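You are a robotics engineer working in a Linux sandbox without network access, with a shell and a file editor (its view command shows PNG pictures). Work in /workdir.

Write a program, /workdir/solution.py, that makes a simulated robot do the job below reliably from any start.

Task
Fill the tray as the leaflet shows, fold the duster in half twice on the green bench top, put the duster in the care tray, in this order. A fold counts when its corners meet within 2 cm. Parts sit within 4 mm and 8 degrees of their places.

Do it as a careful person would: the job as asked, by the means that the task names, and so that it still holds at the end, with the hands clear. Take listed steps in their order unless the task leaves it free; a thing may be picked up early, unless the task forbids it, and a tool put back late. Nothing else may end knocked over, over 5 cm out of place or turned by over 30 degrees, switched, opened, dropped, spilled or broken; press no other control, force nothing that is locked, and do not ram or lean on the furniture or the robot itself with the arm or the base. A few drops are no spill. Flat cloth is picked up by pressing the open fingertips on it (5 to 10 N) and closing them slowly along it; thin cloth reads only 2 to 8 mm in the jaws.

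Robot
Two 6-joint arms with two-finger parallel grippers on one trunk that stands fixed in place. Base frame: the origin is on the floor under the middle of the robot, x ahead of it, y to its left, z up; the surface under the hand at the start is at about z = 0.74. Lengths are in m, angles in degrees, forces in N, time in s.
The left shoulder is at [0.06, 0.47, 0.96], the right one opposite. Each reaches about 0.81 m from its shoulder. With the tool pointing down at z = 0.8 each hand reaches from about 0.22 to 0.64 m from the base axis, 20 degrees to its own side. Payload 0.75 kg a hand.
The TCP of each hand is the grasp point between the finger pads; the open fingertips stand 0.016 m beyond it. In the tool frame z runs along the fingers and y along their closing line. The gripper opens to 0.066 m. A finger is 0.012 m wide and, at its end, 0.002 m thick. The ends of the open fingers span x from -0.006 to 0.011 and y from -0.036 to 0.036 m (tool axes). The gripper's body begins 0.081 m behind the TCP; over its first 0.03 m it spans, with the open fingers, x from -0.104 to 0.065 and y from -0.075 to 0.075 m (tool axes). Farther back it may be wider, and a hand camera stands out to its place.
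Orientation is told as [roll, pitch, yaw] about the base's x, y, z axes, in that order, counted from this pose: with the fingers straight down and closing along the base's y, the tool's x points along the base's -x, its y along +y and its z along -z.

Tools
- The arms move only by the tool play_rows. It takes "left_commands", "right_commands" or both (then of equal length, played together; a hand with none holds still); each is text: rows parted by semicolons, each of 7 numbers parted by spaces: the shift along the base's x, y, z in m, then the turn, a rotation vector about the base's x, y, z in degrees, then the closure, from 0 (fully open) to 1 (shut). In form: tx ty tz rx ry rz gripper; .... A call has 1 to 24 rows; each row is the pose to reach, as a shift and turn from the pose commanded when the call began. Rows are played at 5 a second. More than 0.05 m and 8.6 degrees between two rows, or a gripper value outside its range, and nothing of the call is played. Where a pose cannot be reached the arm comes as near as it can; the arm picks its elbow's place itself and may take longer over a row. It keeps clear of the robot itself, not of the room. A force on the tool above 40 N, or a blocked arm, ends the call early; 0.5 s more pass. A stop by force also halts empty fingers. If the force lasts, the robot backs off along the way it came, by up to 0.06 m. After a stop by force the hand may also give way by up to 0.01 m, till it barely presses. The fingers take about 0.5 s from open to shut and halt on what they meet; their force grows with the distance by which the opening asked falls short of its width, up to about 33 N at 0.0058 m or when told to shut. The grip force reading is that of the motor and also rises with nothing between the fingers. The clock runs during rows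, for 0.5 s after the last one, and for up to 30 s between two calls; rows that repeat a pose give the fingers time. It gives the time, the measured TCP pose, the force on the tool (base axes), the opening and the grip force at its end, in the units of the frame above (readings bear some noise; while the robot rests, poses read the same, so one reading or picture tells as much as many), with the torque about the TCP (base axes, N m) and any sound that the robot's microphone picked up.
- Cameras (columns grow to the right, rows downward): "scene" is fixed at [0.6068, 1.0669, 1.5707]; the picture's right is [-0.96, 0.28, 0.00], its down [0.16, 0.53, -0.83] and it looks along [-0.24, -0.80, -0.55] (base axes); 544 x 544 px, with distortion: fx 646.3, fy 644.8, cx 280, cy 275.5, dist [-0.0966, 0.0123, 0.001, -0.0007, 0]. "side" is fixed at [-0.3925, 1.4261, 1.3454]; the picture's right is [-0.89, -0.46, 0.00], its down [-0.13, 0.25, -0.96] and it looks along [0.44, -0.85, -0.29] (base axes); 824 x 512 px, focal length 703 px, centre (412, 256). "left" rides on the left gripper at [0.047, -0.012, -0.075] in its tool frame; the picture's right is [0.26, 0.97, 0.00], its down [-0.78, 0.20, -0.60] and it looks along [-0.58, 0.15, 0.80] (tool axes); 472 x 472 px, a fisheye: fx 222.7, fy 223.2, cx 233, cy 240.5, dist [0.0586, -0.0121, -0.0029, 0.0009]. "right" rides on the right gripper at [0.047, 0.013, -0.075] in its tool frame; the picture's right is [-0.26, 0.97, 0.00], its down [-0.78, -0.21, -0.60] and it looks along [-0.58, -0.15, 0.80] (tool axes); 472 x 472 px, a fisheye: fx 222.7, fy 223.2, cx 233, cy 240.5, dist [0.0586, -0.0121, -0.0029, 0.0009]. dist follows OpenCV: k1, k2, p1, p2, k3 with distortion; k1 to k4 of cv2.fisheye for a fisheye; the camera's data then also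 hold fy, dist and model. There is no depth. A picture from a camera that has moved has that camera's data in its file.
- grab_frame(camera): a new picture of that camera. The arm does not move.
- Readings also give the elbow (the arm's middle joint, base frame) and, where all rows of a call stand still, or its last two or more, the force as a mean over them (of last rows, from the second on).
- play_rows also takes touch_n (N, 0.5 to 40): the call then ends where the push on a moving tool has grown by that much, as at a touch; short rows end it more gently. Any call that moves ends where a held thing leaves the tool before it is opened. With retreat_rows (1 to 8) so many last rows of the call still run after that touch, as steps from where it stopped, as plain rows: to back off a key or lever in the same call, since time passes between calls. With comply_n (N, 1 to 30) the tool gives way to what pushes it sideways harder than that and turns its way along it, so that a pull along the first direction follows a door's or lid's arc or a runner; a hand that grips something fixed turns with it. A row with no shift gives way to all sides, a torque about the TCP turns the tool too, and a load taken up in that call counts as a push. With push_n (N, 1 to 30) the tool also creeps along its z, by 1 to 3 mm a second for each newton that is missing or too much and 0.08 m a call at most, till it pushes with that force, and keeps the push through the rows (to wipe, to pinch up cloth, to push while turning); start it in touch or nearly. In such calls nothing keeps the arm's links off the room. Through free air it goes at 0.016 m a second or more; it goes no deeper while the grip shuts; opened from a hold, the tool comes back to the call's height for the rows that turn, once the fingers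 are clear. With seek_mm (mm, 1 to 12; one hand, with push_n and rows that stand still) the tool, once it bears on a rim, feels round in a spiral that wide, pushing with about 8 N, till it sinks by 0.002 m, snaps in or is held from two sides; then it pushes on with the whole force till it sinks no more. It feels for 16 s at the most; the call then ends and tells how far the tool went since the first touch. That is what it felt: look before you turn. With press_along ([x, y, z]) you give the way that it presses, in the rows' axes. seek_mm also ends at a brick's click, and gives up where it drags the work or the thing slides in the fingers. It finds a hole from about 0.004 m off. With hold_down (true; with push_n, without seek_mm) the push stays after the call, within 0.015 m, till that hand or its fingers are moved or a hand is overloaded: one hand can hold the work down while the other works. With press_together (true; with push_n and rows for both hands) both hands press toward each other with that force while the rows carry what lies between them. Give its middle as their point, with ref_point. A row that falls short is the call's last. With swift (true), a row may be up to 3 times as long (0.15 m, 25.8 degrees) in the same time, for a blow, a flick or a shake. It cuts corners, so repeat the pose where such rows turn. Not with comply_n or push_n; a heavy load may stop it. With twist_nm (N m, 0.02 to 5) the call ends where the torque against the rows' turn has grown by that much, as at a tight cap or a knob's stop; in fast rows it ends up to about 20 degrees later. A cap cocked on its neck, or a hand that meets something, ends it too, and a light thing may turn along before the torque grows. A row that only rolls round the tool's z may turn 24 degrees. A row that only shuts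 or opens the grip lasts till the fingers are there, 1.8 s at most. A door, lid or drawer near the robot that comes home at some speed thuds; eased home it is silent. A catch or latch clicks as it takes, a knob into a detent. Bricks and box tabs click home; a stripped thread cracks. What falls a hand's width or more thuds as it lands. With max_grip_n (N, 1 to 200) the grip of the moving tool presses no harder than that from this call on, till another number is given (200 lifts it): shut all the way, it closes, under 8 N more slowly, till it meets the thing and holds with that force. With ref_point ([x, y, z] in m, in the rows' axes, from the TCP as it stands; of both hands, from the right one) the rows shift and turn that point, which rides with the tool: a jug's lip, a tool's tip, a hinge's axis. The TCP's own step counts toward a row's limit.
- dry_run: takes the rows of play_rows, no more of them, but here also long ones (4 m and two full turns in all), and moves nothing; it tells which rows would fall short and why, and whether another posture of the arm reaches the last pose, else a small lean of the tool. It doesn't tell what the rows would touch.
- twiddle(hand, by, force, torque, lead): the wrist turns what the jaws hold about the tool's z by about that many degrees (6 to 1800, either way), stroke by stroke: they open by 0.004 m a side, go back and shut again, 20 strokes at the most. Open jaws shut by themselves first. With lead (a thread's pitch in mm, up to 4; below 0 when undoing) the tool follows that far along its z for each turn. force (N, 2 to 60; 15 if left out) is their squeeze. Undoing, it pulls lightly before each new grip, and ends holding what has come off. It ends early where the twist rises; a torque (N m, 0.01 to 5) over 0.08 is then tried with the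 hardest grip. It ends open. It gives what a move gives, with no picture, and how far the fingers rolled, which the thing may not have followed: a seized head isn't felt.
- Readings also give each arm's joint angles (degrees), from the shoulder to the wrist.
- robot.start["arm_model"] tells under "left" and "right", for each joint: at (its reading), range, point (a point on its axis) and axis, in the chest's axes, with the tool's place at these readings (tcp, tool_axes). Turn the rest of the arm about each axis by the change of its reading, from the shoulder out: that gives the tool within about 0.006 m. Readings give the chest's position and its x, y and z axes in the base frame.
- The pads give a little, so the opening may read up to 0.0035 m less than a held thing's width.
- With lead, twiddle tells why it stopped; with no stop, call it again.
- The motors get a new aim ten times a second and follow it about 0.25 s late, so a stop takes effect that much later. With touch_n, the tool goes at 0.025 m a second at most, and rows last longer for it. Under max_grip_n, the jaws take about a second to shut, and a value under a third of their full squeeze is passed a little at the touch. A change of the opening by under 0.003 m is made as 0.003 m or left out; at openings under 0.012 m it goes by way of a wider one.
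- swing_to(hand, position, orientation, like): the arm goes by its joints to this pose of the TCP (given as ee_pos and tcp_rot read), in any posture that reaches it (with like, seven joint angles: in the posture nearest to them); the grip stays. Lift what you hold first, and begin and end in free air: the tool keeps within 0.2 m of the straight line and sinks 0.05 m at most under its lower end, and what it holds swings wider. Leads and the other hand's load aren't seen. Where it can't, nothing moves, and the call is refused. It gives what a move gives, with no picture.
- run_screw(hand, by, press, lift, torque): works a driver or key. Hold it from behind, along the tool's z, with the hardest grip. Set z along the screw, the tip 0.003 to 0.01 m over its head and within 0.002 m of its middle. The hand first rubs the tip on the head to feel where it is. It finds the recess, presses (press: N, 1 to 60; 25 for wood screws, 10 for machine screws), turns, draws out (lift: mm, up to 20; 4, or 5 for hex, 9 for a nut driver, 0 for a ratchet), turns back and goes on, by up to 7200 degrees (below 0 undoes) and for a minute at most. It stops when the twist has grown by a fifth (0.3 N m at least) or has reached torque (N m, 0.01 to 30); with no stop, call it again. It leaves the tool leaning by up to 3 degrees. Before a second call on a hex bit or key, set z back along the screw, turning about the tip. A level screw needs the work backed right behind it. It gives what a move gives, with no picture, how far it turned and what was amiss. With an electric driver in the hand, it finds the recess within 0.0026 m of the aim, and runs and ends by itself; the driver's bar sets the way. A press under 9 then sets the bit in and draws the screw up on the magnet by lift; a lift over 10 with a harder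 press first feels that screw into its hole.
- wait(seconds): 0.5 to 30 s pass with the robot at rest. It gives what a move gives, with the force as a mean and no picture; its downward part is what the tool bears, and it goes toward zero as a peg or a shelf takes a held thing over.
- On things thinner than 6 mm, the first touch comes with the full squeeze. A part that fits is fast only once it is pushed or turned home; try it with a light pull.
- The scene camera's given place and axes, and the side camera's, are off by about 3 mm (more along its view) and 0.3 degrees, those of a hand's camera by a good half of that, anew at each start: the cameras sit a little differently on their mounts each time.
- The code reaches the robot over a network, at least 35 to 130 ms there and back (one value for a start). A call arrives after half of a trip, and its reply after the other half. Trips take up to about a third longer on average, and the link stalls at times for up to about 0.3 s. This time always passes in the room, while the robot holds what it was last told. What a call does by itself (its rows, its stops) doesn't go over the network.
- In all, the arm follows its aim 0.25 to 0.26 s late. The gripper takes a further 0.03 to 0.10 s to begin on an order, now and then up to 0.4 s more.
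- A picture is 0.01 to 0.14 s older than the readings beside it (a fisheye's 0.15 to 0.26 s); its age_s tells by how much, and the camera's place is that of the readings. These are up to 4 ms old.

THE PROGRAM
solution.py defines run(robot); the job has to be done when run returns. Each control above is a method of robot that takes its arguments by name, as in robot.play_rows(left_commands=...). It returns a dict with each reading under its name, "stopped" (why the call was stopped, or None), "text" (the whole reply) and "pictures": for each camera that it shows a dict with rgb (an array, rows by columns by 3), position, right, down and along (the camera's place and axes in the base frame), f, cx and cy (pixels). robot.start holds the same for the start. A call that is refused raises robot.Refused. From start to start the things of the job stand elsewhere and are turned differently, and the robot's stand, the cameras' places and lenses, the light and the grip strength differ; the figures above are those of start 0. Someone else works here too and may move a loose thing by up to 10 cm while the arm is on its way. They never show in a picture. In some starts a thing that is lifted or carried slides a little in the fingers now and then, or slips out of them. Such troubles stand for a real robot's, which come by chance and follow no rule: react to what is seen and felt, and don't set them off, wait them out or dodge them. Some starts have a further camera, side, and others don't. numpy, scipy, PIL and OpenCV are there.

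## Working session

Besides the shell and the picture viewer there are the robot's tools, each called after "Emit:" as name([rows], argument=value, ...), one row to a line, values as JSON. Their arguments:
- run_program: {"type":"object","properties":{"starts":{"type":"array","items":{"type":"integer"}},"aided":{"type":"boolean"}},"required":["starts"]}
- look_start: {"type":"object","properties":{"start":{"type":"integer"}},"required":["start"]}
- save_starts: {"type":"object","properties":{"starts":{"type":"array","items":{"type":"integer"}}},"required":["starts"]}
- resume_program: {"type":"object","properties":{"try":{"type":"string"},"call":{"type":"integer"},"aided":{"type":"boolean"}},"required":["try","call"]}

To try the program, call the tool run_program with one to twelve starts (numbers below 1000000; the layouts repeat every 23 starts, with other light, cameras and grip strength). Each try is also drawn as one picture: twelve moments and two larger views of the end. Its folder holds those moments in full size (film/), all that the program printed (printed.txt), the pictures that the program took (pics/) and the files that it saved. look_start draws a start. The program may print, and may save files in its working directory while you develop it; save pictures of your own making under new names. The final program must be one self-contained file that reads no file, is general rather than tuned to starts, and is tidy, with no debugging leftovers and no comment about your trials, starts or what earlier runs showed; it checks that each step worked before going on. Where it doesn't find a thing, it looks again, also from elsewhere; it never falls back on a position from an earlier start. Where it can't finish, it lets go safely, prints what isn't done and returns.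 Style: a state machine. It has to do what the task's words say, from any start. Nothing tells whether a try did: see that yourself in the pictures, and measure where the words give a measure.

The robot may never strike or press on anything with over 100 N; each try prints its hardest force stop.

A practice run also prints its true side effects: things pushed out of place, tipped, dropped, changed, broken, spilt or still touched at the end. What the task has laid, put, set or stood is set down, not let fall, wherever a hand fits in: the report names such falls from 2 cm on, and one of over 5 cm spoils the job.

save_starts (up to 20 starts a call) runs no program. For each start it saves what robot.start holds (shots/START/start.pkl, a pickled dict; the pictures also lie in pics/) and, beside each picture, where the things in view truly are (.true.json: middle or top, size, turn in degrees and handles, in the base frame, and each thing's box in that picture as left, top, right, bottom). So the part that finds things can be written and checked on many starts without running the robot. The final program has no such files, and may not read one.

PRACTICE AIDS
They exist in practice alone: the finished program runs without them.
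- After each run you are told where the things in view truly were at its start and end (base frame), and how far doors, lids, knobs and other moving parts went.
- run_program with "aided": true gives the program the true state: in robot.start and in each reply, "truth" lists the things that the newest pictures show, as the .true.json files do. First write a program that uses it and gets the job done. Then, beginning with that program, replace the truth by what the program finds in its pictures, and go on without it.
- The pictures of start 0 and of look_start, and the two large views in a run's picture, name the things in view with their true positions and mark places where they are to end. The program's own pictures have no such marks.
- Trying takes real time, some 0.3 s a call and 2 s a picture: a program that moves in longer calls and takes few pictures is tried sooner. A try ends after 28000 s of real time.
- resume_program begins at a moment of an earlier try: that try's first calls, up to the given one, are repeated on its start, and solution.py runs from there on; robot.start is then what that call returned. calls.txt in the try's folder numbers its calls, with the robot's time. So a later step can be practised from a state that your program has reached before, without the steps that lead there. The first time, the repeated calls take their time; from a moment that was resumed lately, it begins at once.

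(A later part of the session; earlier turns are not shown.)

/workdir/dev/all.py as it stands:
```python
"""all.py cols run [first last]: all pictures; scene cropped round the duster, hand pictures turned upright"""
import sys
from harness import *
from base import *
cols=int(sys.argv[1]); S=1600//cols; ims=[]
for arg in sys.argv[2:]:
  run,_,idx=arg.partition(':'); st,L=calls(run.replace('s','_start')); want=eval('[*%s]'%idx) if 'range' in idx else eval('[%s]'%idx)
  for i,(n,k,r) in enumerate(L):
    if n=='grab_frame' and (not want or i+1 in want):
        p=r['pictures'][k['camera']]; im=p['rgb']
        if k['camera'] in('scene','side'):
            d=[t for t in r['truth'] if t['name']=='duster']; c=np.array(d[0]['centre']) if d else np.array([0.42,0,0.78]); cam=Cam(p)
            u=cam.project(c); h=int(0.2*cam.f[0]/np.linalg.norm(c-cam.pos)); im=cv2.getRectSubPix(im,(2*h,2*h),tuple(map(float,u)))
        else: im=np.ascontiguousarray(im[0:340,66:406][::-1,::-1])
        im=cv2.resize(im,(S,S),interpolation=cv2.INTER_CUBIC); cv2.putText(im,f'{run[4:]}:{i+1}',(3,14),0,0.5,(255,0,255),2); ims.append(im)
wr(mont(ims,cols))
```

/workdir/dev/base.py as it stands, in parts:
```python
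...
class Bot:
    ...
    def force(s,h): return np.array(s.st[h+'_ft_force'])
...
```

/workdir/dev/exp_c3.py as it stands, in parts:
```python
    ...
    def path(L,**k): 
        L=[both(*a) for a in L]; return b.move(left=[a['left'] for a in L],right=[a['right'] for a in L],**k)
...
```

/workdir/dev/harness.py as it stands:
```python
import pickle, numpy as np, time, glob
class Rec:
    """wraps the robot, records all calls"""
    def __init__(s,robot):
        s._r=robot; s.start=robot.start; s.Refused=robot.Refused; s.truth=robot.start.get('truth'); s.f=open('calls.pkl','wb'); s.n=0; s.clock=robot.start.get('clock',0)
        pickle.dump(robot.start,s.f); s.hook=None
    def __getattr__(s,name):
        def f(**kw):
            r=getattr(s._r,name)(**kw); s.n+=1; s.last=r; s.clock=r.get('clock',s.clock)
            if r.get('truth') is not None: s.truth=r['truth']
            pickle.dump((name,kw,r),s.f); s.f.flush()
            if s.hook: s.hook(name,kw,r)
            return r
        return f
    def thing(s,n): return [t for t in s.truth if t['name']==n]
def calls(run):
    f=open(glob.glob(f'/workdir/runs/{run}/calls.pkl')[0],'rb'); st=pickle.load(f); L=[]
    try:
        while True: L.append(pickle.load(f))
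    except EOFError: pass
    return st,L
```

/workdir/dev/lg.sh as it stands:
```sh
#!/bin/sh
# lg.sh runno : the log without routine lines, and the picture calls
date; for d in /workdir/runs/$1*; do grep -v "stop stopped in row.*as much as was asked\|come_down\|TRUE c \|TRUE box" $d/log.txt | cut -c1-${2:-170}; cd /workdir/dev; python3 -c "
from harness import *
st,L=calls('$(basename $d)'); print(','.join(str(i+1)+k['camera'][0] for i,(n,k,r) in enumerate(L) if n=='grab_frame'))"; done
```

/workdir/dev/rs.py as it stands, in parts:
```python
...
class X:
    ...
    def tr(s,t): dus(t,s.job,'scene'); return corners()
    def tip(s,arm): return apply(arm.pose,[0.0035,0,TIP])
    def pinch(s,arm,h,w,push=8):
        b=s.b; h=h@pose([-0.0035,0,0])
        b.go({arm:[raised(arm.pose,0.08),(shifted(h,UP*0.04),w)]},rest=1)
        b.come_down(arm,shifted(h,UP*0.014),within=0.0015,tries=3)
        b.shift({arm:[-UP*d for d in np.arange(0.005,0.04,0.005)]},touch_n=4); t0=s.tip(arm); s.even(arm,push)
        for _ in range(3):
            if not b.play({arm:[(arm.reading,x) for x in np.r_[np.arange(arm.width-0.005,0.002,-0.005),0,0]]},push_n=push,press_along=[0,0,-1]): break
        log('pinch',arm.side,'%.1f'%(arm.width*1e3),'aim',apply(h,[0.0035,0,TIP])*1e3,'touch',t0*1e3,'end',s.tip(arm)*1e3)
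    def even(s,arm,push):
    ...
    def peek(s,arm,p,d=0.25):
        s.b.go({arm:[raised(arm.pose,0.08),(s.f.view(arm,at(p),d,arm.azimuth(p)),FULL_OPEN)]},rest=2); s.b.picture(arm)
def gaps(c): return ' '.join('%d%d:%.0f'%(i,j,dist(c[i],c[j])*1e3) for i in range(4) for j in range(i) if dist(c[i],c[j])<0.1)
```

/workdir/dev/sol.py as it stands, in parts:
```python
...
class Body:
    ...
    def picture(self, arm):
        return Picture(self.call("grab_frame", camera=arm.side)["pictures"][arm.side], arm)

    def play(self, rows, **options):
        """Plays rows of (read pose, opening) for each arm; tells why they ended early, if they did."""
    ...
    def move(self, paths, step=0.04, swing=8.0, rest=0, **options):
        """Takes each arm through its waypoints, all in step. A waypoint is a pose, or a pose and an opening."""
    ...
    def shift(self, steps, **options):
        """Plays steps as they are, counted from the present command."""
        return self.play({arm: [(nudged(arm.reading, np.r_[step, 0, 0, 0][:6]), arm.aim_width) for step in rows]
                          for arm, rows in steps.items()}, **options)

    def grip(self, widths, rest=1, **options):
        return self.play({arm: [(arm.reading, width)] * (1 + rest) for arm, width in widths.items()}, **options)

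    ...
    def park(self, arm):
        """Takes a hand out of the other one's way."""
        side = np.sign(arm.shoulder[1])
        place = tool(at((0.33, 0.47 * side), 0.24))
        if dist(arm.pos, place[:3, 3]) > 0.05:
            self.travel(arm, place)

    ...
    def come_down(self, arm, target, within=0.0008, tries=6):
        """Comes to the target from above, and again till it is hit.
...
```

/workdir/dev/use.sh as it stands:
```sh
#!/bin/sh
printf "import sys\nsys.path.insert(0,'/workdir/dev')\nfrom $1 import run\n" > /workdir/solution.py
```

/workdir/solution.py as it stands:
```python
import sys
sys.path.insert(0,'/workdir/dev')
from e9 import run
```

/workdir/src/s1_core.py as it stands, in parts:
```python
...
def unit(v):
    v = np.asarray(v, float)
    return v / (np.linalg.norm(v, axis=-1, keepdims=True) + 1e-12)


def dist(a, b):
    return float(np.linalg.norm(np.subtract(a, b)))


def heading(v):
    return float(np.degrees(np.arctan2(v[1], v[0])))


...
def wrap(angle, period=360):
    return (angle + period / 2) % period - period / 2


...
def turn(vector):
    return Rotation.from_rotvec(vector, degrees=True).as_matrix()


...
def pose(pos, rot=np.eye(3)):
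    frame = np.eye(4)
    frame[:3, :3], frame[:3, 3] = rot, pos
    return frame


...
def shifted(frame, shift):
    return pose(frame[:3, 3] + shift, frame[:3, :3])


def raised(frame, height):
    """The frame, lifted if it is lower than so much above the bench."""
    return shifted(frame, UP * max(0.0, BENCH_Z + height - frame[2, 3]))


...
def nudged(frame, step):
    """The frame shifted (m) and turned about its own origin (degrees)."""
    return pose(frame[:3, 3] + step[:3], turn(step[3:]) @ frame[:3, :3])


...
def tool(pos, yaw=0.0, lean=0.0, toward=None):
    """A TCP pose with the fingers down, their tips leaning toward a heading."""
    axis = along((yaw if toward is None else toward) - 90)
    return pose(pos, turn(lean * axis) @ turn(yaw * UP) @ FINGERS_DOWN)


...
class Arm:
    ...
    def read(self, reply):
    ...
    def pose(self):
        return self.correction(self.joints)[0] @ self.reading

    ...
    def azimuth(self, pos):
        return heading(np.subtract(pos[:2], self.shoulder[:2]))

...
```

```bash
cd /workdir && cat > dev/e10.py <<'EOF'
from rs import *
DOWN=[0,0,-1]
def undo(x,arm,w=0.066):
    x.b.play({arm:[(arm.reading,v) for v in np.r_[np.arange(0.012,w,0.006),w]]},push_n=3,press_along=DOWN); x.b.shift({arm:[UP*0.02,UP*0.04]})
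def box(x):
    x.tr('box'); return np.array(ev.REC.thing('duster')[0]['corners'])
def ridge(x,arm,p,lean,w,push,idx,tries=3):
    """p(): place and inward heading; idx: corners on this edge"""
    for k in range(tries):
        q,yaw=p(); h=tool(at(q),yaw,lean)@pose([0,0,-TIP]); x.pinch(arm,h,w,push)
        c=x.tr('c'); t=x.tip(arm); d=np.array([(c[i]-t)@arm.pose[:3,1] for i in idx]); log('RIDGE',d*1e3); x.b.picture(arm)
        if k==tries-1 or (np.ptp(abs(d))<0.012 and arm.width>0.0005): return
        undo(x,arm)
def drape(x,pitch,full,X0,y,opening):
    b,L,R=x.b,x.L,x.R; span=dist(x.tip(L),x.tip(R)); log('span',span*1e3)
    def both(C): return {a:[pose(at((X0+X_,y+s*span/2),z),turn([0,-l,0]))@tool([0,0,0],-90*s,pitch)@pose([-0.0035,0,-TIP]) for X_,z,l in C] for a,s in ((L,1),(R,-1))}
    log(b.move({a:[shifted(a.pose,UP*0.13)] for a in b.arms},step=0.02))
    log(b.move(both([(0.18,0.15,15)]),step=0.02,rest=3)); x.tr('hanging'); log(L.force,R.force,dist(x.tip(L),x.tip(R))*1e3)
    for k in range(3):
        span=dist(x.tip(L),x.tip(R))
        if span>full or R.force[1]-L.force[1]>8: break
        b.shift({L:[[0,0.003,0],[0,0.006,0]],R:[[0,-0.003,0],[0,-0.006,0]]}); log(L.force,R.force,span*1e3,L.width,R.width)
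    span=dist(x.tip(L),x.tip(R))
    log(b.move(both([(0.17,0.115,20),(0.125,0.07,20),(0.06,0.03,20),(0.02,0.012,20),(0,0.005,20)]),step=0.02,rest=2)); c=x.tr('laid'); log(gaps(c),x.tip(L)*1e3,x.tip(R)*1e3)
    b.grip({L:opening,R:opening},rest=2); b.shift({a:[UP*d+[-0.4*d,0,0] for d in (0.01,0.025,0.04,0.07)] for a in b.arms}); c=x.tr('fold'); log('GAPS',gaps(c))
def spin(x,arm,m,to,by,n):
    b=x.b; y0=arm.azimuth(m)-by/2
    h=tool(at(m,TIP),y0,0); b.go({arm:[raised(arm.pose,0.1),(shifted(h,UP*0.06),FULL_OPEN),shifted(h,UP*0.03)]},rest=1); b.shift({arm:[-UP*d for d in np.arange(0.005,0.05,0.005)]},touch_n=4)
    for k in range(n):
        x.even(arm,10); st=np.r_[(at(to)-at(m))/n,0,0,by/n]
        log(b.shift({arm:[st*i/5 for i in range(1,6)]},push_n=10,press_along=DOWN)); x.tr('turned')
    b.shift({arm:[UP*0.02,UP*0.05]}); c=x.tr('turned'); log('GAPS',gaps(c))
def fold1(x,w,push):
    b,f,L,R=x.b,x.f,x.L,x.R
    c=x.tr('start'); m=c.mean(0); x.idx=idx=np.argsort([heading(q-m) for q in c])   # near-right, far-right, far-left, near-left
    def mid(i,j):
        def g():
            c=x.tr('c'); a,e=c[i],c[j]; u=unit((e-a)*[1,1,0]); n=np.cross(UP,u); n*=np.sign(n@(c.mean(0)-a)); return (a+e)/2+0.014*n+0.004*u,heading(n)
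        return g
    ridge(x,L,mid(idx[3],idx[2]),15,w,push,idx[[3,2]]); ridge(x,R,mid(idx[0],idx[1]),15,w,push,idx[[0,1]])
    drape(x,15,0.254,0.35,0,0.04)
def fold2(x,w,push):
    b,f,L,R=x.b,x.f,x.L,x.R
    c=x.tr('c'); q=box(x); m=q.mean(0); far=c[np.argsort(c[:,0])]; u=unit((far[2]+far[3]-far[0]-far[1])*[1,1,0]); n=np.cross(UP,u); side=np.sign(n@(c.mean(0)-m)); n*=side   # n: toward the open edge
    O,C=(L,R) if side>0 else (R,L)
    def op():
        c=x.tr('c'); k=np.argsort(c[:,0]); u=unit((c[k[2]]+c[k[3]]-c[k[0]]-c[k[1]])*[1,1,0]); n=np.cross(UP,u)*side; return c.mean(0)-0.02*n,heading(-n)
    b.park(C); ridge(x,O,op,30,w,push,range(4),tries=2)
    x.pinch(C,tool(at(x.tip(O)-n*0.105),heading(n),30)@pose([0,0,-TIP]),w,push); b.picture(C); x.tr('pinched')
    drape(x,30,0.108,0.35,0,0.045)
def run(robot):
    x=X(robot,'014_start12'); b,f,L,R=x.b,x.f,x.L,x.R
    fold1(x,0.066,10); b.park(R); q=box(x); log(q*1e3); m=q.mean(0); x.peek(L,m,0.3)
    spin(x,L,m,(0.43,0.02),90,4); x.peek(L,(0.43,0.02),0.33)
    fold2(x,0.066,10); b.park(L); x.peek(R,(0.42,0),0.25)
EOF
dev/use.sh e10
```

```text
(no output)
```

Emit:
resume_program(try="014_start12", call=146, aided=true)

```text
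start 12: the program crashed; ended at 529 s after 124 calls; force stops 0; side effects: none; picture: runs/026_start12/film.png
truly, at the start (base frame, m): wax tin middle [0.403, 0.401, 0.755], turned 11.0 degrees; oil bottle middle [0.42, 0.073, 0.782], turned 129.0 degrees; cork sanding block middle [0.39, 0.154, 0.757], turned -96.0 degrees; filler stick middle [0.329, -0.009, 0.766], turned -48.0 degrees; filler stick middle [0.29, 0.257, 0.766], turned -122.0 degrees; duster middle [0.545, 0.223, 0.759], its own corners [[0.529, 0.342, 0.741], [0.517, 0.245, 0.741], [0.643, 0.135, 0.741], [0.479, 0.232, 0.769]], 22% lying open; green bench top top [0.608, -0.05, 0.74], turned -90.0 degrees; care tray top [0.391, -0.375, 0.744], turned -90.0 degrees; care tray middle [0.428, -0.375, 0.755], turned -90.0 degrees; leaflet middle [0.751, -0.102, 0.873], turned -93.0 degrees
truly, at the end (base frame, m): wax tin middle [0.506, 0.736, 0.755], turned 23.0 degrees; oil bottle middle [0.312, 0.737, 0.782], turned -170.0 degrees; cork sanding block middle [0.457, 0.736, 0.757], turned -53.0 degrees; filler stick middle [0.37, 0.737, 0.766], turned 13.0 degrees; filler stick middle [0.413, 0.736, 0.766], turned -80.0 degrees; duster middle [0.407, -0.016, 0.75], its own corners [[0.44, 0.055, 0.746], [0.422, 0.073, 0.741], [0.518, -0.068, 0.741], [0.444, 0.013, 0.742]], 32% lying open; green bench top top [0.608, -0.05, 0.74], turned -90.0 degrees; care tray top [0.391, -0.375, 0.744], turned -90.0 degrees; care tray middle [0.428, -0.375, 0.755], turned -90.0 degrees; leaflet middle [0.751, -0.102, 0.873], turned -93.0 degrees
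Traceback (most recent call last):
  File "/workdir/dev/e10.py", line 55, in run
    fold2(x,0.066,10); b.park(L); x.peek(R,(0.42,0),0.25)
                                  ~~~~~~^^^^^^^^^^^^^^^^^
  File "/workdir/dev/rs.py", line 40, in peek
    s.b.go({arm:[raised(arm.pose,0.08),(s.f.view(arm,at(p),d,arm.azimuth(p)),FULL_OPEN)]},rest=2); s.b.picture(arm)
    ~~~~~~^^^^^^^^^^^^^^^^^^^^^^^^^^^^^^^^^^^^^^^^^^^^^^^^^^^^^^^^^^^^^^^^^^^^^^^^^^^^^^^^^^^^^^^
  File "/workdir/dev/sol.py", line 819, in go
    raise Setback(stop)
sol.Setback: right hand out of reach, approached as far as the arm can: row 1 (row 1: the arm can't take that pose from this posture; short by 0.034 m and 2.0 degrees)
```

```bash
cd /workdir && dev/lg.sh 026 200
```

```text
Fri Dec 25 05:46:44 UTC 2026
1 311   TRUE start ('(592 126 741) (597 -136 741) (316 -161 741) (307 127 741)', 0.95, 0.754)
10 326 even 1.00:1.28 0.40:0.83 -0.10:-0.60 -0.10:-0.32
11 338 pinch left 1.9 aim [453.4509 112.4861 740.    ] touch [452.6898 111.3186 743.427 ] end [458.8957 104.9768 743.2088]
12 338 RIDGE [-105.874   111.1243]
24 355 even -0.08:-0.06 -0.18:-0.77 -0.18:-0.72 -0.18:-0.46 0.02:0.60 0.01:0.23
25 363 pinch right 2.4 aim [ 460.1563 -127.286   740.    ] touch [ 460.785  -126.6641  743.8672] end [ 465.0658 -124.2306  743.9281]
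26 363 RIDGE [ 114.2851 -106.7279]
27 363 span 229.14062641877746
28 365 None
29 367 None
30 367   TRUE hanging ('(545 138 785) (541 -134 786) (534 -152 783) (541 134 784)', 0.14, 0.921)
30 367 [-1.5  1.  -0.5] [-2.  -1.8 -0.9] 225.81046742641348
31 368 [ 1.8 -2.   0. ] [3.  2.2 0.5] 225.81046742641348 0.0019 0.0024
32 369 [ 3.6 -3.6 -1.3] [ 2.8  2.8 -0.7] 232.48127450865152 0.0019 0.0024
33 370 [ 3.5 -2.6 -0.2] [ 4.2  4.5 -0.2] 244.22699028501236 0.0019 0.0024
34 374 None
35 374   TRUE laid ('(465 145 741) (461 -135 741) (452 -151 741) (463 137 743)', 0.45, 0.779)
35 374 21:18 30:8 [348.9409 126.4091 759.6942] [ 351.0208 -125.8128  757.6653]
38 377   TRUE fold ('(464 145 741) (461 -135 741) (452 -151 741) (462 137 743)', 0.5, 0.762)
38 377 GAPS 21:18 30:8
40 380 [[ 322.  146.  749.]
 [ 322. -147.  746.]
 [ 452. -151.  741.]
 [ 464.  145.  741.]]
49 393 even 0.05:0.40 0.34:1.11 0.23:0.55 0.24:0.65 0.11:0.25
50 395 None
51 395   TRUE turned ('(424 155 741) (503 -112 741) (499 -130 741) (425 147 743)', 0.49, 0.762)
55 400 even 0.36:0.79 -0.06:-0.80 0.05:-0.51 0.16:-0.08
56 401 None
57 401   TRUE turned ('(382 156 741) (533 -82 741) (534 -100 741) (385 149 743)', 0.49, 0.762)
60 405 even 0.36:0.50 -0.05:-0.76 0.26:-0.12
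61 406 None
62 406   TRUE turned ('(341 142 741) (560 -35 741) (567 -52 741) (346 137 743)', 0.49, 0.762)
64 409 even 0.43:0.71 0.24:0.17
65 410 None
66 410   TRUE turned ('(317 121 741) (577 10 741) (588 -5 741) (324 118 743)', 0.49, 0.763)
68 411   TRUE turned ('(315 127 741) (578 15 741) (588 0 741) (323 123 742)', 0.49, 0.763)
68 411 GAPS 21:18 30:9
81 428 even 0.08:0.62 0.16:0.91 0.16:0.81 0.05:0.38
82 434 pinch left 8.6 aim [442.8676  47.9781 740.    ] touch [441.9382  46.7881 744.8201] end [445.0496  40.7769 744.2772]
83 434 RIDGE [-106.7977  103.9802  123.3624  -92.9847]
96 451 even 0.02:0.70 0.08:0.98 0.25:0.96 0.15:0.64 -0.18:0.07
97 470 pinch left 8.9 aim [453.6278  45.8367 740.    ] touch [451.1887  46.4393 744.8459] end [455.5428  39.331  744.4678]
98 470 RIDGE [-108.4743   93.3763  116.3337  -95.882 ]
109 488 even -0.06:-1.03 0.02:-1.15 0.00:-0.88 0.25:-0.73 0.77:-0.42 0.85:-0.11
110 509 pinch right 3.5 aim [412.8477 -56.5968 740.    ] touch [412.6896 -56.7719 744.4762] end [417.2831 -48.677  745.2549]
112 509   TRUE pinched ('(360 108 741) (559 41 741) (578 25 741) (371 105 742)', 0.4, 0.77)
112 509 span 95.90595440696055
113 511 None
114 514 None
115 514   TRUE hanging ('(525 39 761) (521 51 789) (561 -36 741) (507 8 741)', 0.12, 0.919)
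115 514 [ 2.9 -2.1 -1. ] [-3.1 -1.8 -0.5] 93.11197540176424
116 514 [ 3.  -3.8 -1. ] [1.4 0.6 0.8] 93.11197540176424 0.0084 0.0027
117 515 [ 4.3 -3.  -0.1] [ 4.4  2.4 -1.1] 100.75033618919375 0.0084 0.0027
118 520 None
119 520   TRUE laid ('(439 55 746) (422 73 741) (518 -68 741) (443 13 742)', 0.3, 0.773)
119 520 10:25 30:42 31:64 [338.5147  71.1555 747.016 ] [348.7318 -57.024  752.3705]
122 522   TRUE fold ('(440 55 746) (422 73 741) (518 -68 741) (444 13 742)', 0.32, 0.773)
122 522 GAPS 10:26 30:42 31:64
1s,2s,12s,13l,14s,26s,27r,30s,35s,38s,40s,42l,51s,57s,62s,66s,68s,70l,71s,72s,73s,83s,84l,87s,98s,99l,111r,112s,115s,119s,122s
```

```bash
cd /workdir/dev && python3 all.py 4 026s12:13,27,30,38,42,70,84,99,111,112,115,122
```

```text
(no output)
```

View /workdir/dev/a.png

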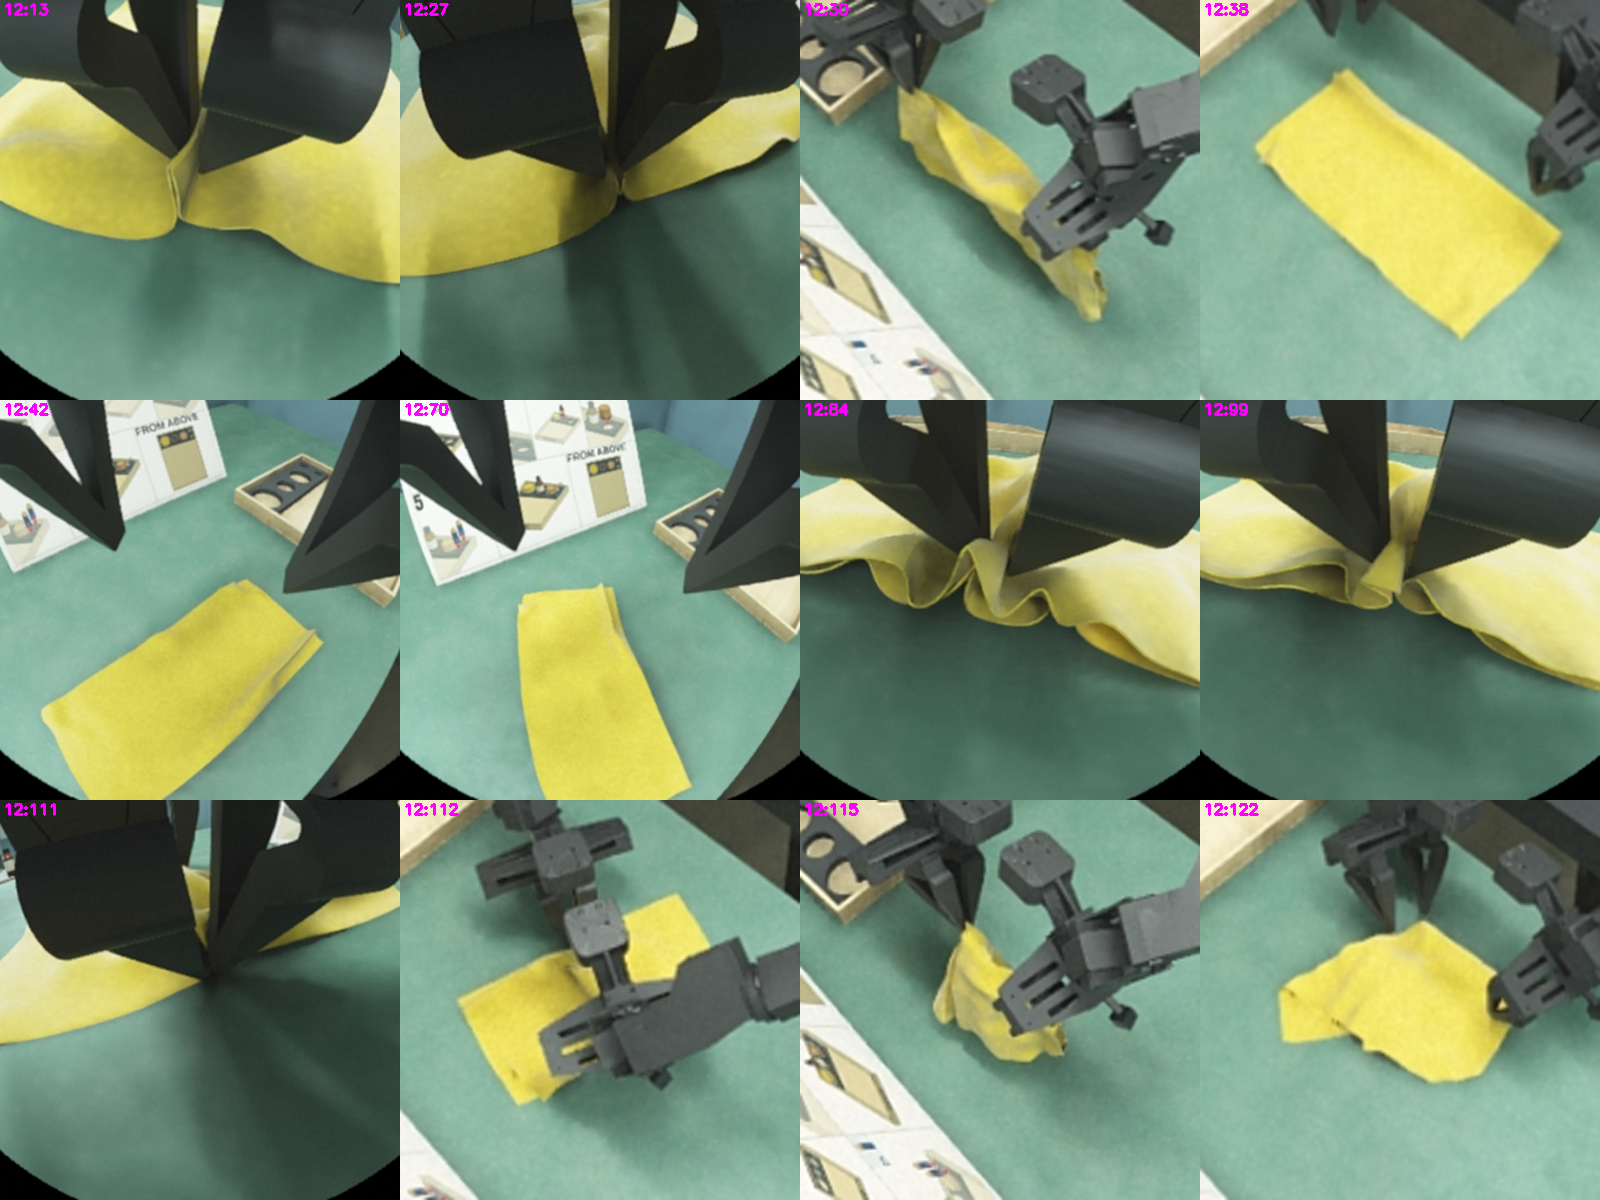

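```bash
cd /workdir && cat > dev/e11.py <<'EOF'
from e10 import *
import os
def variant():
    n=int(os.path.basename(os.getcwd())[:3]); return n-int(open('/workdir/dev/first').read())
def scoop(x,arm,edge,inward,t,w,push,gap=0.006,lean=0,cap=0.35):
    b=x.b; ax=np.cross(inward,UP)      # turning about ax lifts the inner finger
    yaw=arm.azimuth(edge)+wrap(heading(inward)-90-arm.azimuth(edge),180); roll=lambda v: np.degrees(np.arcsin(min(cap,t/(v+0.003))))
    p=at(edge+inward*(w/2-gap),t/2); h=pose(p,turn(ax*roll(w)))@tool([0,0,0],yaw,lean)@pose([-0.0035,0,-TIP])
    b.go({arm:[raised(arm.pose,0.08),(shifted(h,UP*0.04),w)]},rest=1)
    b.come_down(arm,shifted(h,UP*0.014),within=0.0015,tries=3)
    b.shift({arm:[-UP*d for d in np.arange(0.005,0.04,0.005)]},touch_n=4); out=[]; step=0
    for _ in range(8):
        b.shift({arm:[np.r_[0,0,0,ax*step]]*3},push_n=push,press_along=DOWN,ref_point=list(arm.pose[:3,2]*TIP))
        u=-(arm.torque@ax)/(max(arm.force[2],3)*(arm.width/2+0.003)); out.append('%.1f:%.2f'%(np.degrees(np.arcsin(arm.pose[2,1])),u))
        if arm.force[2]<push-2.5: step=0; continue
        if abs(u)<0.55: break
        step=-np.sign(u)*0.4
    log('even',*out); b.picture(arm)
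    W=np.r_[np.arange(w-0.005,0.002,-0.005),0,0,0]; r0=arm.reading
    rows=[(nudged(r0,np.r_[inward*(w-max(v,0.006))/2,ax*(roll(v)-roll(w))]),v) for v in W]
    st=b.play({arm:rows},push_n=push,press_along=DOWN,ref_point=list(arm.pose[:3,2]*TIP))
    if st: b.play({arm:[(arm.reading,0)]*3},push_n=push,press_along=DOWN)
    log('scoop %.1f'%(arm.width*1e3),x.tip(arm)*1e3); b.picture(arm)
def run(robot):
    x=X(robot,'014_start12'); b,f,L,R=x.b,x.f,x.L,x.R; v=variant(); log('variant',v)
    c=x.tr('start'); u=unit((c[1]+c[2]-c[0]-c[3])*[1,1,0]); n=np.cross(UP,u); e=(c[0]+c[1])/2
    if v<4:
        w,push,lean,inset=[(0.054,14,30,0.02),(0.066,14,0,0.02),(0.066,10,30,0.004),(0.04,14,15,0.012)][v]
        x.pinch(L,tool(at(e-n*inset),heading(-n),lean)@pose([0,0,-TIP]),w,push); b.picture(L)
    else:
        w,gap,push=[(0.066,0.006,10),(0.05,0.006,10)][v-4]
        scoop(x,L,e,-n,0.0045,w,push,gap)
    x.tr('pinched'); b.shift({L:[UP*0.02,UP*0.04,UP*0.05]}); b.picture(L); x.tr('lifted')
    b.shift({L:[UP*d for d in np.arange(0.02,0.15,0.02)]}); b.picture(L); c=x.tr('high'); log('width %.1f'%(L.width*1e3),'from tip',np.linalg.norm(c-x.tip(L),axis=1)*1e3)
EOF
echo 27 > dev/first; dev/use.sh e11
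```

```text
(no output)
```

Emit:
resume_program(try="026_start12", call=216, aided=true)

```text
start 12: the program ran to its end; ended at 439 s after 17 calls; force stops 0; side effects: care cloth is still touched; picture: runs/027_start12/film.png
truly, at the start (base frame, m): wax tin middle [0.403, 0.401, 0.755], turned 11.0 degrees; oil bottle middle [0.42, 0.073, 0.782], turned 129.0 degrees; cork sanding block middle [0.39, 0.154, 0.757], turned -96.0 degrees; filler stick middle [0.329, -0.009, 0.766], turned -48.0 degrees; filler stick middle [0.29, 0.257, 0.766], turned -122.0 degrees; duster middle [0.545, 0.223, 0.759], its own corners [[0.529, 0.342, 0.741], [0.517, 0.245, 0.741], [0.643, 0.135, 0.741], [0.479, 0.232, 0.769]], 22% lying open; green bench top top [0.608, -0.05, 0.74], turned -90.0 degrees; care tray top [0.391, -0.375, 0.744], turned -90.0 degrees; care tray middle [0.428, -0.375, 0.755], turned -90.0 degrees; leaflet middle [0.751, -0.102, 0.873], turned -93.0 degrees
truly, at the end (base frame, m): wax tin middle [0.506, 0.736, 0.755], turned 23.0 degrees; oil bottle middle [0.312, 0.737, 0.782], turned -170.0 degrees; cork sanding block middle [0.457, 0.736, 0.757], turned -53.0 degrees; filler stick middle [0.37, 0.737, 0.766], turned 13.0 degrees; filler stick middle [0.413, 0.736, 0.766], turned -80.0 degrees; duster middle [0.431, 0.042, 0.824], its own corners [[0.457, 0.093, 0.776], [0.461, 0.088, 0.792], [0.455, 0.104, 0.769], [0.452, 0.078, 0.774]], 11% lying open; green bench top top [0.608, -0.05, 0.74], turned -90.0 degrees; care tray top [0.391, -0.375, 0.744], turned -90.0 degrees; care tray middle [0.428, -0.375, 0.755], turned -90.0 degrees; leaflet middle [0.751, -0.102, 0.873], turned -93.0 degrees
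```

```bash
cd /workdir && dev/lg.sh 027; sed -n '144,150p;210,220p' runs/026_start12/calls.txt | cut -c1-120
```

```text
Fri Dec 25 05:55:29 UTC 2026
0 414 variant 0
1 414   TRUE start ('(315 127 741) (578 15 741) (588 0 741) (323 123 742)', 0.49, 0.763)
8 426 even 0.36:1.20 0.59:1.00 0.66:0.81 -0.04:0.28
9 436 pinch left 10.5 aim [438.3676  52.7281 740.    ] touch [438.2222  51.2441 744.8502] end [443.8002  43.4018 744.0625]
11 436   TRUE pinched ('(365 129 741) (563 36 741) (578 21 741) (377 120 742)', 0.44, 0.769)
14 437   TRUE lifted ('(353 140 741) (552 50 741) (568 35 741) (365 133 742)', 0.44, 0.783)
17 439   TRUE high ('(457 94 776) (460 89 792) (454 104 769) (451 79 774)', 0.11, 0.915)
17 439 width 10.5 from tip [131.4156 115.4529 140.8881 128.6774]
1s,10l,11s,13l,14s,16l,17s
144 310.8 s play_rows
145 310.8 s grab_frame
146 311.0 s grab_frame
147 311.1 s grab_frame
148 311.2 s grab_frame
149 314.6 s play_rows
150 317.3 s play_rows
210 408.8 s play_rows
211 410.4 s play_rows
212 410.5 s grab_frame
213 411.4 s play_rows
214 411.5 s grab_frame
215 414.0 s play_rows
216 414.1 s grab_frame
217 414.2 s grab_frame
218 414.2 s grab_frame
219 414.3 s grab_frame
220 416.8 s play_rows
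```

Emit:
resume_program(try="026_start12", call=216, aided=true)

```text
start 12: the program ran to its end; ended at 439 s after 18 calls; force stops 0; side effects: care cloth is still touched; picture: runs/028_start12/film.png
truly, at the start (base frame, m): wax tin middle [0.403, 0.401, 0.755], turned 11.0 degrees; oil bottle middle [0.42, 0.073, 0.782], turned 129.0 degrees; cork sanding block middle [0.39, 0.154, 0.757], turned -96.0 degrees; filler stick middle [0.329, -0.009, 0.766], turned -48.0 degrees; filler stick middle [0.29, 0.257, 0.766], turned -122.0 degrees; duster middle [0.545, 0.223, 0.759], its own corners [[0.529, 0.342, 0.741], [0.517, 0.245, 0.741], [0.643, 0.135, 0.741], [0.479, 0.232, 0.769]], 22% lying open; green bench top top [0.608, -0.05, 0.74], turned -90.0 degrees; care tray top [0.391, -0.375, 0.744], turned -90.0 degrees; care tray middle [0.428, -0.375, 0.755], turned -90.0 degrees; leaflet middle [0.751, -0.102, 0.873], turned -93.0 degrees
truly, at the end (base frame, m): wax tin middle [0.506, 0.736, 0.755], turned 23.0 degrees; oil bottle middle [0.312, 0.737, 0.782], turned -170.0 degrees; cork sanding block middle [0.457, 0.736, 0.757], turned -53.0 degrees; filler stick middle [0.37, 0.737, 0.766], turned 13.0 degrees; filler stick middle [0.413, 0.736, 0.766], turned -80.0 degrees; duster middle [0.433, 0.019, 0.85], its own corners [[0.452, 0.085, 0.809], [0.452, 0.083, 0.819], [0.449, 0.071, 0.771], [0.45, 0.061, 0.797]], 11% lying open; green bench top top [0.608, -0.05, 0.74], turned -90.0 degrees; care tray top [0.391, -0.375, 0.744], turned -90.0 degrees; care tray middle [0.428, -0.375, 0.755], turned -90.0 degrees; leaflet middle [0.751, -0.102, 0.873], turned -93.0 degrees
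```

Emit:
resume_program(try="026_start12", call=216, aided=true)

```text
start 12: the program ran to its end; ended at 442 s after 18 calls; force stops 0; side effects: care cloth is still touched; picture: runs/029_start12/film.png
truly, at the start (base frame, m): wax tin middle [0.403, 0.401, 0.755], turned 11.0 degrees; oil bottle middle [0.42, 0.073, 0.782], turned 129.0 degrees; cork sanding block middle [0.39, 0.154, 0.757], turned -96.0 degrees; filler stick middle [0.329, -0.009, 0.766], turned -48.0 degrees; filler stick middle [0.29, 0.257, 0.766], turned -122.0 degrees; duster middle [0.545, 0.223, 0.759], its own corners [[0.529, 0.342, 0.741], [0.517, 0.245, 0.741], [0.643, 0.135, 0.741], [0.479, 0.232, 0.769]], 22% lying open; green bench top top [0.608, -0.05, 0.74], turned -90.0 degrees; care tray top [0.391, -0.375, 0.744], turned -90.0 degrees; care tray middle [0.428, -0.375, 0.755], turned -90.0 degrees; leaflet middle [0.751, -0.102, 0.873], turned -93.0 degrees
truly, at the end (base frame, m): wax tin middle [0.506, 0.736, 0.755], turned 23.0 degrees; oil bottle middle [0.312, 0.737, 0.782], turned -170.0 degrees; cork sanding block middle [0.457, 0.736, 0.757], turned -53.0 degrees; filler stick middle [0.37, 0.737, 0.766], turned 13.0 degrees; filler stick middle [0.413, 0.736, 0.766], turned -80.0 degrees; duster middle [0.43, 0.032, 0.844], its own corners [[0.444, 0.114, 0.807], [0.467, 0.101, 0.816], [0.454, 0.103, 0.778], [0.436, 0.098, 0.814]], 11% lying open; green bench top top [0.608, -0.05, 0.74], turned -90.0 degrees; care tray top [0.391, -0.375, 0.744], turned -90.0 degrees; care tray middle [0.428, -0.375, 0.755], turned -90.0 degrees; leaflet middle [0.751, -0.102, 0.873], turned -93.0 degrees
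```

Emit:
resume_program(try="026_start12", call=216, aided=true)

```text
start 12: the program ran to its end; ended at 434 s after 17 calls; force stops 0; side effects: care cloth is still touched; picture: runs/030_start12/film.png
truly, at the start (base frame, m): wax tin middle [0.403, 0.401, 0.755], turned 11.0 degrees; oil bottle middle [0.42, 0.073, 0.782], turned 129.0 degrees; cork sanding block middle [0.39, 0.154, 0.757], turned -96.0 degrees; filler stick middle [0.329, -0.009, 0.766], turned -48.0 degrees; filler stick middle [0.29, 0.257, 0.766], turned -122.0 degrees; duster middle [0.545, 0.223, 0.759], its own corners [[0.529, 0.342, 0.741], [0.517, 0.245, 0.741], [0.643, 0.135, 0.741], [0.479, 0.232, 0.769]], 22% lying open; green bench top top [0.608, -0.05, 0.74], turned -90.0 degrees; care tray top [0.391, -0.375, 0.744], turned -90.0 degrees; care tray middle [0.428, -0.375, 0.755], turned -90.0 degrees; leaflet middle [0.751, -0.102, 0.873], turned -93.0 degrees
truly, at the end (base frame, m): wax tin middle [0.506, 0.736, 0.755], turned 23.0 degrees; oil bottle middle [0.312, 0.737, 0.782], turned -170.0 degrees; cork sanding block middle [0.457, 0.736, 0.757], turned -53.0 degrees; filler stick middle [0.37, 0.737, 0.766], turned 13.0 degrees; filler stick middle [0.413, 0.736, 0.766], turned -80.0 degrees; duster middle [0.439, 0.038, 0.795], its own corners [[0.485, 0.101, 0.782], [0.43, 0.064, 0.789], [0.585, 0.001, 0.741], [0.346, 0.142, 0.744]], 27% lying open; green bench top top [0.608, -0.05, 0.74], turned -90.0 degrees; care tray top [0.391, -0.375, 0.744], turned -90.0 degrees; care tray middle [0.428, -0.375, 0.755], turned -90.0 degrees; leaflet middle [0.751, -0.102, 0.873], turned -93.0 degrees
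```

Emit:
resume_program(try="026_start12", call=216, aided=true)

```text
start 12: the program ran to its end; ended at 444 s after 23 calls; force stops 0; side effects: care cloth is still touched; picture: runs/031_start12/film.png
truly, at the start (base frame, m): wax tin middle [0.403, 0.401, 0.755], turned 11.0 degrees; oil bottle middle [0.42, 0.073, 0.782], turned 129.0 degrees; cork sanding block middle [0.39, 0.154, 0.757], turned -96.0 degrees; filler stick middle [0.329, -0.009, 0.766], turned -48.0 degrees; filler stick middle [0.29, 0.257, 0.766], turned -122.0 degrees; duster middle [0.545, 0.223, 0.759], its own corners [[0.529, 0.342, 0.741], [0.517, 0.245, 0.741], [0.643, 0.135, 0.741], [0.479, 0.232, 0.769]], 22% lying open; green bench top top [0.608, -0.05, 0.74], turned -90.0 degrees; care tray top [0.391, -0.375, 0.744], turned -90.0 degrees; care tray middle [0.428, -0.375, 0.755], turned -90.0 degrees; leaflet middle [0.751, -0.102, 0.873], turned -93.0 degrees
truly, at the end (base frame, m): wax tin middle [0.506, 0.736, 0.755], turned 23.0 degrees; oil bottle middle [0.312, 0.737, 0.782], turned -170.0 degrees; cork sanding block middle [0.457, 0.736, 0.757], turned -53.0 degrees; filler stick middle [0.37, 0.737, 0.766], turned 13.0 degrees; filler stick middle [0.413, 0.736, 0.766], turned -80.0 degrees; duster middle [0.424, 0.006, 0.796], its own corners [[0.456, 0.035, 0.81], [0.426, 0.019, 0.803], [0.572, -0.016, 0.741], [0.323, 0.1, 0.743]], 32% lying open; green bench top top [0.608, -0.05, 0.74], turned -90.0 degrees; care tray top [0.391, -0.375, 0.744], turned -90.0 degrees; care tray middle [0.428, -0.375, 0.755], turned -90.0 degrees; leaflet middle [0.751, -0.102, 0.873], turned -93.0 degrees
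```

Emit:
resume_program(try="026_start12", call=216, aided=true)

```text
start 12: the program ran to its end; ended at 444 s after 23 calls; force stops 0; side effects: care cloth is still touched; picture: runs/032_start12/film.png
truly, at the start (base frame, m): wax tin middle [0.403, 0.401, 0.755], turned 11.0 degrees; oil bottle middle [0.42, 0.073, 0.782], turned 129.0 degrees; cork sanding block middle [0.39, 0.154, 0.757], turned -96.0 degrees; filler stick middle [0.329, -0.009, 0.766], turned -48.0 degrees; filler stick middle [0.29, 0.257, 0.766], turned -122.0 degrees; duster middle [0.545, 0.223, 0.759], its own corners [[0.529, 0.342, 0.741], [0.517, 0.245, 0.741], [0.643, 0.135, 0.741], [0.479, 0.232, 0.769]], 22% lying open; green bench top top [0.608, -0.05, 0.74], turned -90.0 degrees; care tray top [0.391, -0.375, 0.744], turned -90.0 degrees; care tray middle [0.428, -0.375, 0.755], turned -90.0 degrees; leaflet middle [0.751, -0.102, 0.873], turned -93.0 degrees
truly, at the end (base frame, m): wax tin middle [0.506, 0.736, 0.755], turned 23.0 degrees; oil bottle middle [0.312, 0.737, 0.782], turned -170.0 degrees; cork sanding block middle [0.457, 0.736, 0.757], turned -53.0 degrees; filler stick middle [0.37, 0.737, 0.766], turned 13.0 degrees; filler stick middle [0.413, 0.736, 0.766], turned -80.0 degrees; duster middle [0.433, 0.017, 0.797], its own corners [[0.464, 0.045, 0.808], [0.433, 0.026, 0.804], [0.58, -0.005, 0.741], [0.331, 0.111, 0.744]], 32% lying open; green bench top top [0.608, -0.05, 0.74], turned -90.0 degrees; care tray top [0.391, -0.375, 0.744], turned -90.0 degrees; care tray middle [0.428, -0.375, 0.755], turned -90.0 degrees; leaflet middle [0.751, -0.102, 0.873], turned -93.0 degrees
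```

```bash
cd /workdir && for r in 028 029 030 031 032; do dev/lg.sh $r | grep -v "start ("; done
```

```text
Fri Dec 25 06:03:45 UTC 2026
0 414 variant 1
8 427 even 0.57:1.18 0.77:1.00 0.05:0.11
9 434      stop stopped in row 12 (left hand): the held thing left the tool; the commanded pose is now the measured one
10 436 pinch left 2.4 aim [438.3676  52.7281 740.    ] touch [437.7743  53.1798 742.3164] end [448.406   40.6811 741.6538]
12 436   TRUE pinched ('(371 119 741) (557 52 741) (591 16 741) (371 116 741)', 0.45, 0.768)
15 437   TRUE lifted ('(361 123 741) (550 63 741) (585 26 741) (361 120 741)', 0.45, 0.785)
18 439   TRUE high ('(451 85 809) (450 83 819) (448 72 771) (448 62 797)', 0.11, 0.942)
18 439 width 2.4 from tip [113.5837 103.5359 146.307  118.9345]
1s,11l,12s,14l,15s,17l,18s
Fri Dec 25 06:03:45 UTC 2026
0 414 variant 2
9 428 even 0.28:1.11 0.17:0.45 0.07:0.41 0.07:0.35
10 438 pinch left 3.0 aim [444.8735  67.3456 740.    ] touch [444.5433  66.9047 745.2078] end [449.2165  60.8678 744.5352]
12 438   TRUE pinched ('(383 129 741) (561 47 741) (577 32 741) (395 118 742)', 0.43, 0.773)
15 440   TRUE lifted ('(367 138 741) (548 64 741) (566 49 741) (383 127 742)', 0.43, 0.793)
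18 442   TRUE high ('(442 113 807) (466 101 816) (452 103 777) (435 97 814)', 0.11, 0.929)
18 442 width 3.0 from tip [108.5882  98.4885 133.9764  96.769 ]
1s,11l,12s,14l,15s,17l,18s
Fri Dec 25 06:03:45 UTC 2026
0 414 variant 3
8 426 even 0.84:1.23 1.21:1.39 0.41:0.70 -0.07:-0.06
9 430 pinch left 1.9 aim [441.6206  60.0368 740.    ] touch [444.5322  58.2557 743.6883] end [450.8332  50.237  742.9644]
11 430   TRUE pinched ('(366 139 741) (549 44 741) (589 -3 741) (355 133 742)', 0.47, 0.766)
14 432   TRUE lifted ('(357 147 741) (545 54 741) (585 2 741) (347 141 742)', 0.47, 0.779)
17 434   TRUE high ('(484 103 782) (431 64 789) (585 1 741) (346 142 744)', 0.27, 0.914)
17 434 width 1.9 from tip [130.7659 110.3329 218.5516 201.3699]
1s,10l,11s,13l,14s,16l,17s
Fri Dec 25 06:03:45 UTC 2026
0 414 variant 4
13 432 even -4.1:1.06 -3.6:0.77 -3.1:0.81 -3.1:0.84 -2.6:0.95 -2.0:0.71 -2.0:0.77 -1.0:0.95
15 441 scoop 2.2 [432.2562  15.9424 742.056 ]
17 441   TRUE pinched ('(327 105 741) (564 -4 741) (577 -17 741) (335 99 742)', 0.45, 0.765)
20 442   TRUE lifted ('(315 104 741) (554 5 741) (572 -16 741) (323 99 742)', 0.46, 0.777)
23 444   TRUE high ('(455 35 810) (425 20 803) (572 -16 741) (323 100 743)', 0.32, 0.915)
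23 444 width 2.2 from tip [100.0193 100.3974 222.3915 206.6074]
1s,14l,16l,17s,19l,20s,22l,23s
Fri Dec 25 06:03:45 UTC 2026
0 414 variant 5
13 432 even -4.9:1.19 -5.0:0.97 -4.6:0.76 -4.6:0.98 -4.0:0.92 -3.6:0.82 -3.1:0.74 -2.7:0.76
15 440 scoop 5.7 [440.3721  30.5943 742.5418]
17 440   TRUE pinched ('(336 118 741) (572 6 741) (584 -7 741) (343 110 742)', 0.45, 0.764)
20 442   TRUE lifted ('(324 116 741) (564 17 741) (580 -6 741) (331 110 742)', 0.46, 0.775)
23 444   TRUE high ('(463 45 807) (431 28 805) (580 -5 741) (331 111 744)', 0.32, 0.916)
23 444 width 1.6 from tip [103.2386  99.4222 224.1554 204.764 ]
1s,14l,16l,17s,19l,20s,22l,23s
```

```bash
cd /workdir/dev && cat tops.py | head -50; cat base.py | sed -n 1,118p | grep -n "^def \|^class "
```

```text
"""tops.py cols run:n,n -> top-down maps of the looks that ended at call n (all looks if 'all')"""
import sys,re
from data import *
from base import mont,wr
class Run:
    def __init__(s,run):
        s.name=run; s.st,s.L=calls(run); s.arms={h:Arm(h,s.st) for h in('left','right')}
        f=f'/workdir/runs/{run}/cal.pkl'
        try:
            for h,(e,c) in pickle.load(open(f,'rb')).items(): s.arms[h].errors,s.arms[h].camera_shift=e,c
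        except FileNotFoundError:
            from replay import Replay,Stop
            job=Job(Replay(run)); job.filling.survey(); s.arms={a.side:a for a in job.body.arms}
            pickle.dump({h:(a.errors,a.camera_shift) for h,a in s.arms.items()},open(f,'wb'))
        s.log=open(f'/workdir/runs/{run}/log.txt').read().splitlines()
    def pic(s,n):
        for name,k,r in s.L[n-1::-1]:
            if 'left_ee_pos' in r:
                for a in s.arms.values(): a.read(r)
                break
        name,k,r=s.L[n-1]; p=Picture(r['pictures'][k['camera']],s.arms[k['camera']]); p.truth=r.get('truth'); p.i=n
        d=[t for t in p.truth or [] if t['name']=='duster']; p.corners=np.array(d[0]['own_corners']) if d else None
        return p
    def group(s,n):
        P=[]
        while s.L[n-1][0]=='grab_frame' or (s.L[n-2][0]=='grab_frame' and s.L[n-3][0]=='grab_frame'):
            if s.L[n-1][0]=='grab_frame' and s.L[n-1][1]['camera'] in s.arms: P.append(s.pic(n))
            n-=1
        return P
    def looks(s): return [int(l.split()[0]) for l in s.log if ' look area' in l]
def top(P,mid,half=0.2,res=0.001,z=0.741):
    X,Y=np.meshgrid(np.arange(half,-half,-res)+mid[0],np.arange(half,-half,-res)+mid[1],indexing='ij'); G=np.dstack([X,Y,0*X+z])
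    W=0;I=0
    for p in P:
        u=p.pixels(G); w=(sample(p.open,u)+1e-4)*(0.3/np.linalg.norm(G-p.pos,axis=2))**30; W=W+w; I=I+w[...,None]*sample(p.rgb,u)
    return np.uint8(I/W[...,None]),lambda q:(int((mid[1]+half-q[1])/res),int((mid[0]+half-q[0])/res))
def show(R,n,half=0.2,res=0.001,mid=None):
    P=R.group(n); o=Outline(P); im,px=top(P,o.middle if mid is None else mid,half,res)
    for q in o.ring[::2]: cv2.circle(im,px(q),0,(255,0,0),-1)
    for t in o.tips(): cv2.putText(im,'%d'%(t.odds*100),px(t.pos),0,0.45,(255,255,255),1)
    c=[p.corners for p in P if p.corners is not None]
    for q in (c[0] if c else []): cv2.circle(im,px(q),3,(0,0,255),-1)
    cv2.putText(im,f'{R.name[9:]}:{n}',(3,14),0,0.5,(255,0,255),2); return im
if __name__=='__main__':
    cols=int(sys.argv[1]); ims=[]
    for a in sys.argv[2:]:
        run,idx=a.split(':'); R=Run(run.replace('s','_start'))
        for n in (R.looks()[:int(idx[3:] or 99)] if idx.startswith('all') else eval('['+idx+']')): ims.append(show(R,n,res=0.4*cols/1600))
    wr(mont(ims,cols))
5:def rv(v): return Rot.from_rotvec(v,degrees=True).as_matrix()
6:def from_rpy(a): return Rot.from_euler('xyz',a,degrees=True).as_matrix()@DOWN
7:def to_rpy(R): return Rot.from_matrix(R@DOWN).as_euler('xyz',degrees=True)
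8:def logR(R): return Rot.from_matrix(R).as_rotvec(degrees=True)
9:def tool(yaw=0,lean=0,lean_dir=0):
12:class Cam:
48:class Bot:
99:def load(run):
102:def mont(ims,cols):
110:def wr(im,n='a'): cv2.imwrite(f'/workdir/dev/{n}.png',np.ascontiguousarray(im[...,::-1]) if im.ndim==3 else im)
112:def reach_tool(h,p,yaw,lim=0.585):
118:def azim(h,p): return np.degrees(np.arctan2(p[1]-SH[h][1],p[0]-SH[h][0]))
```

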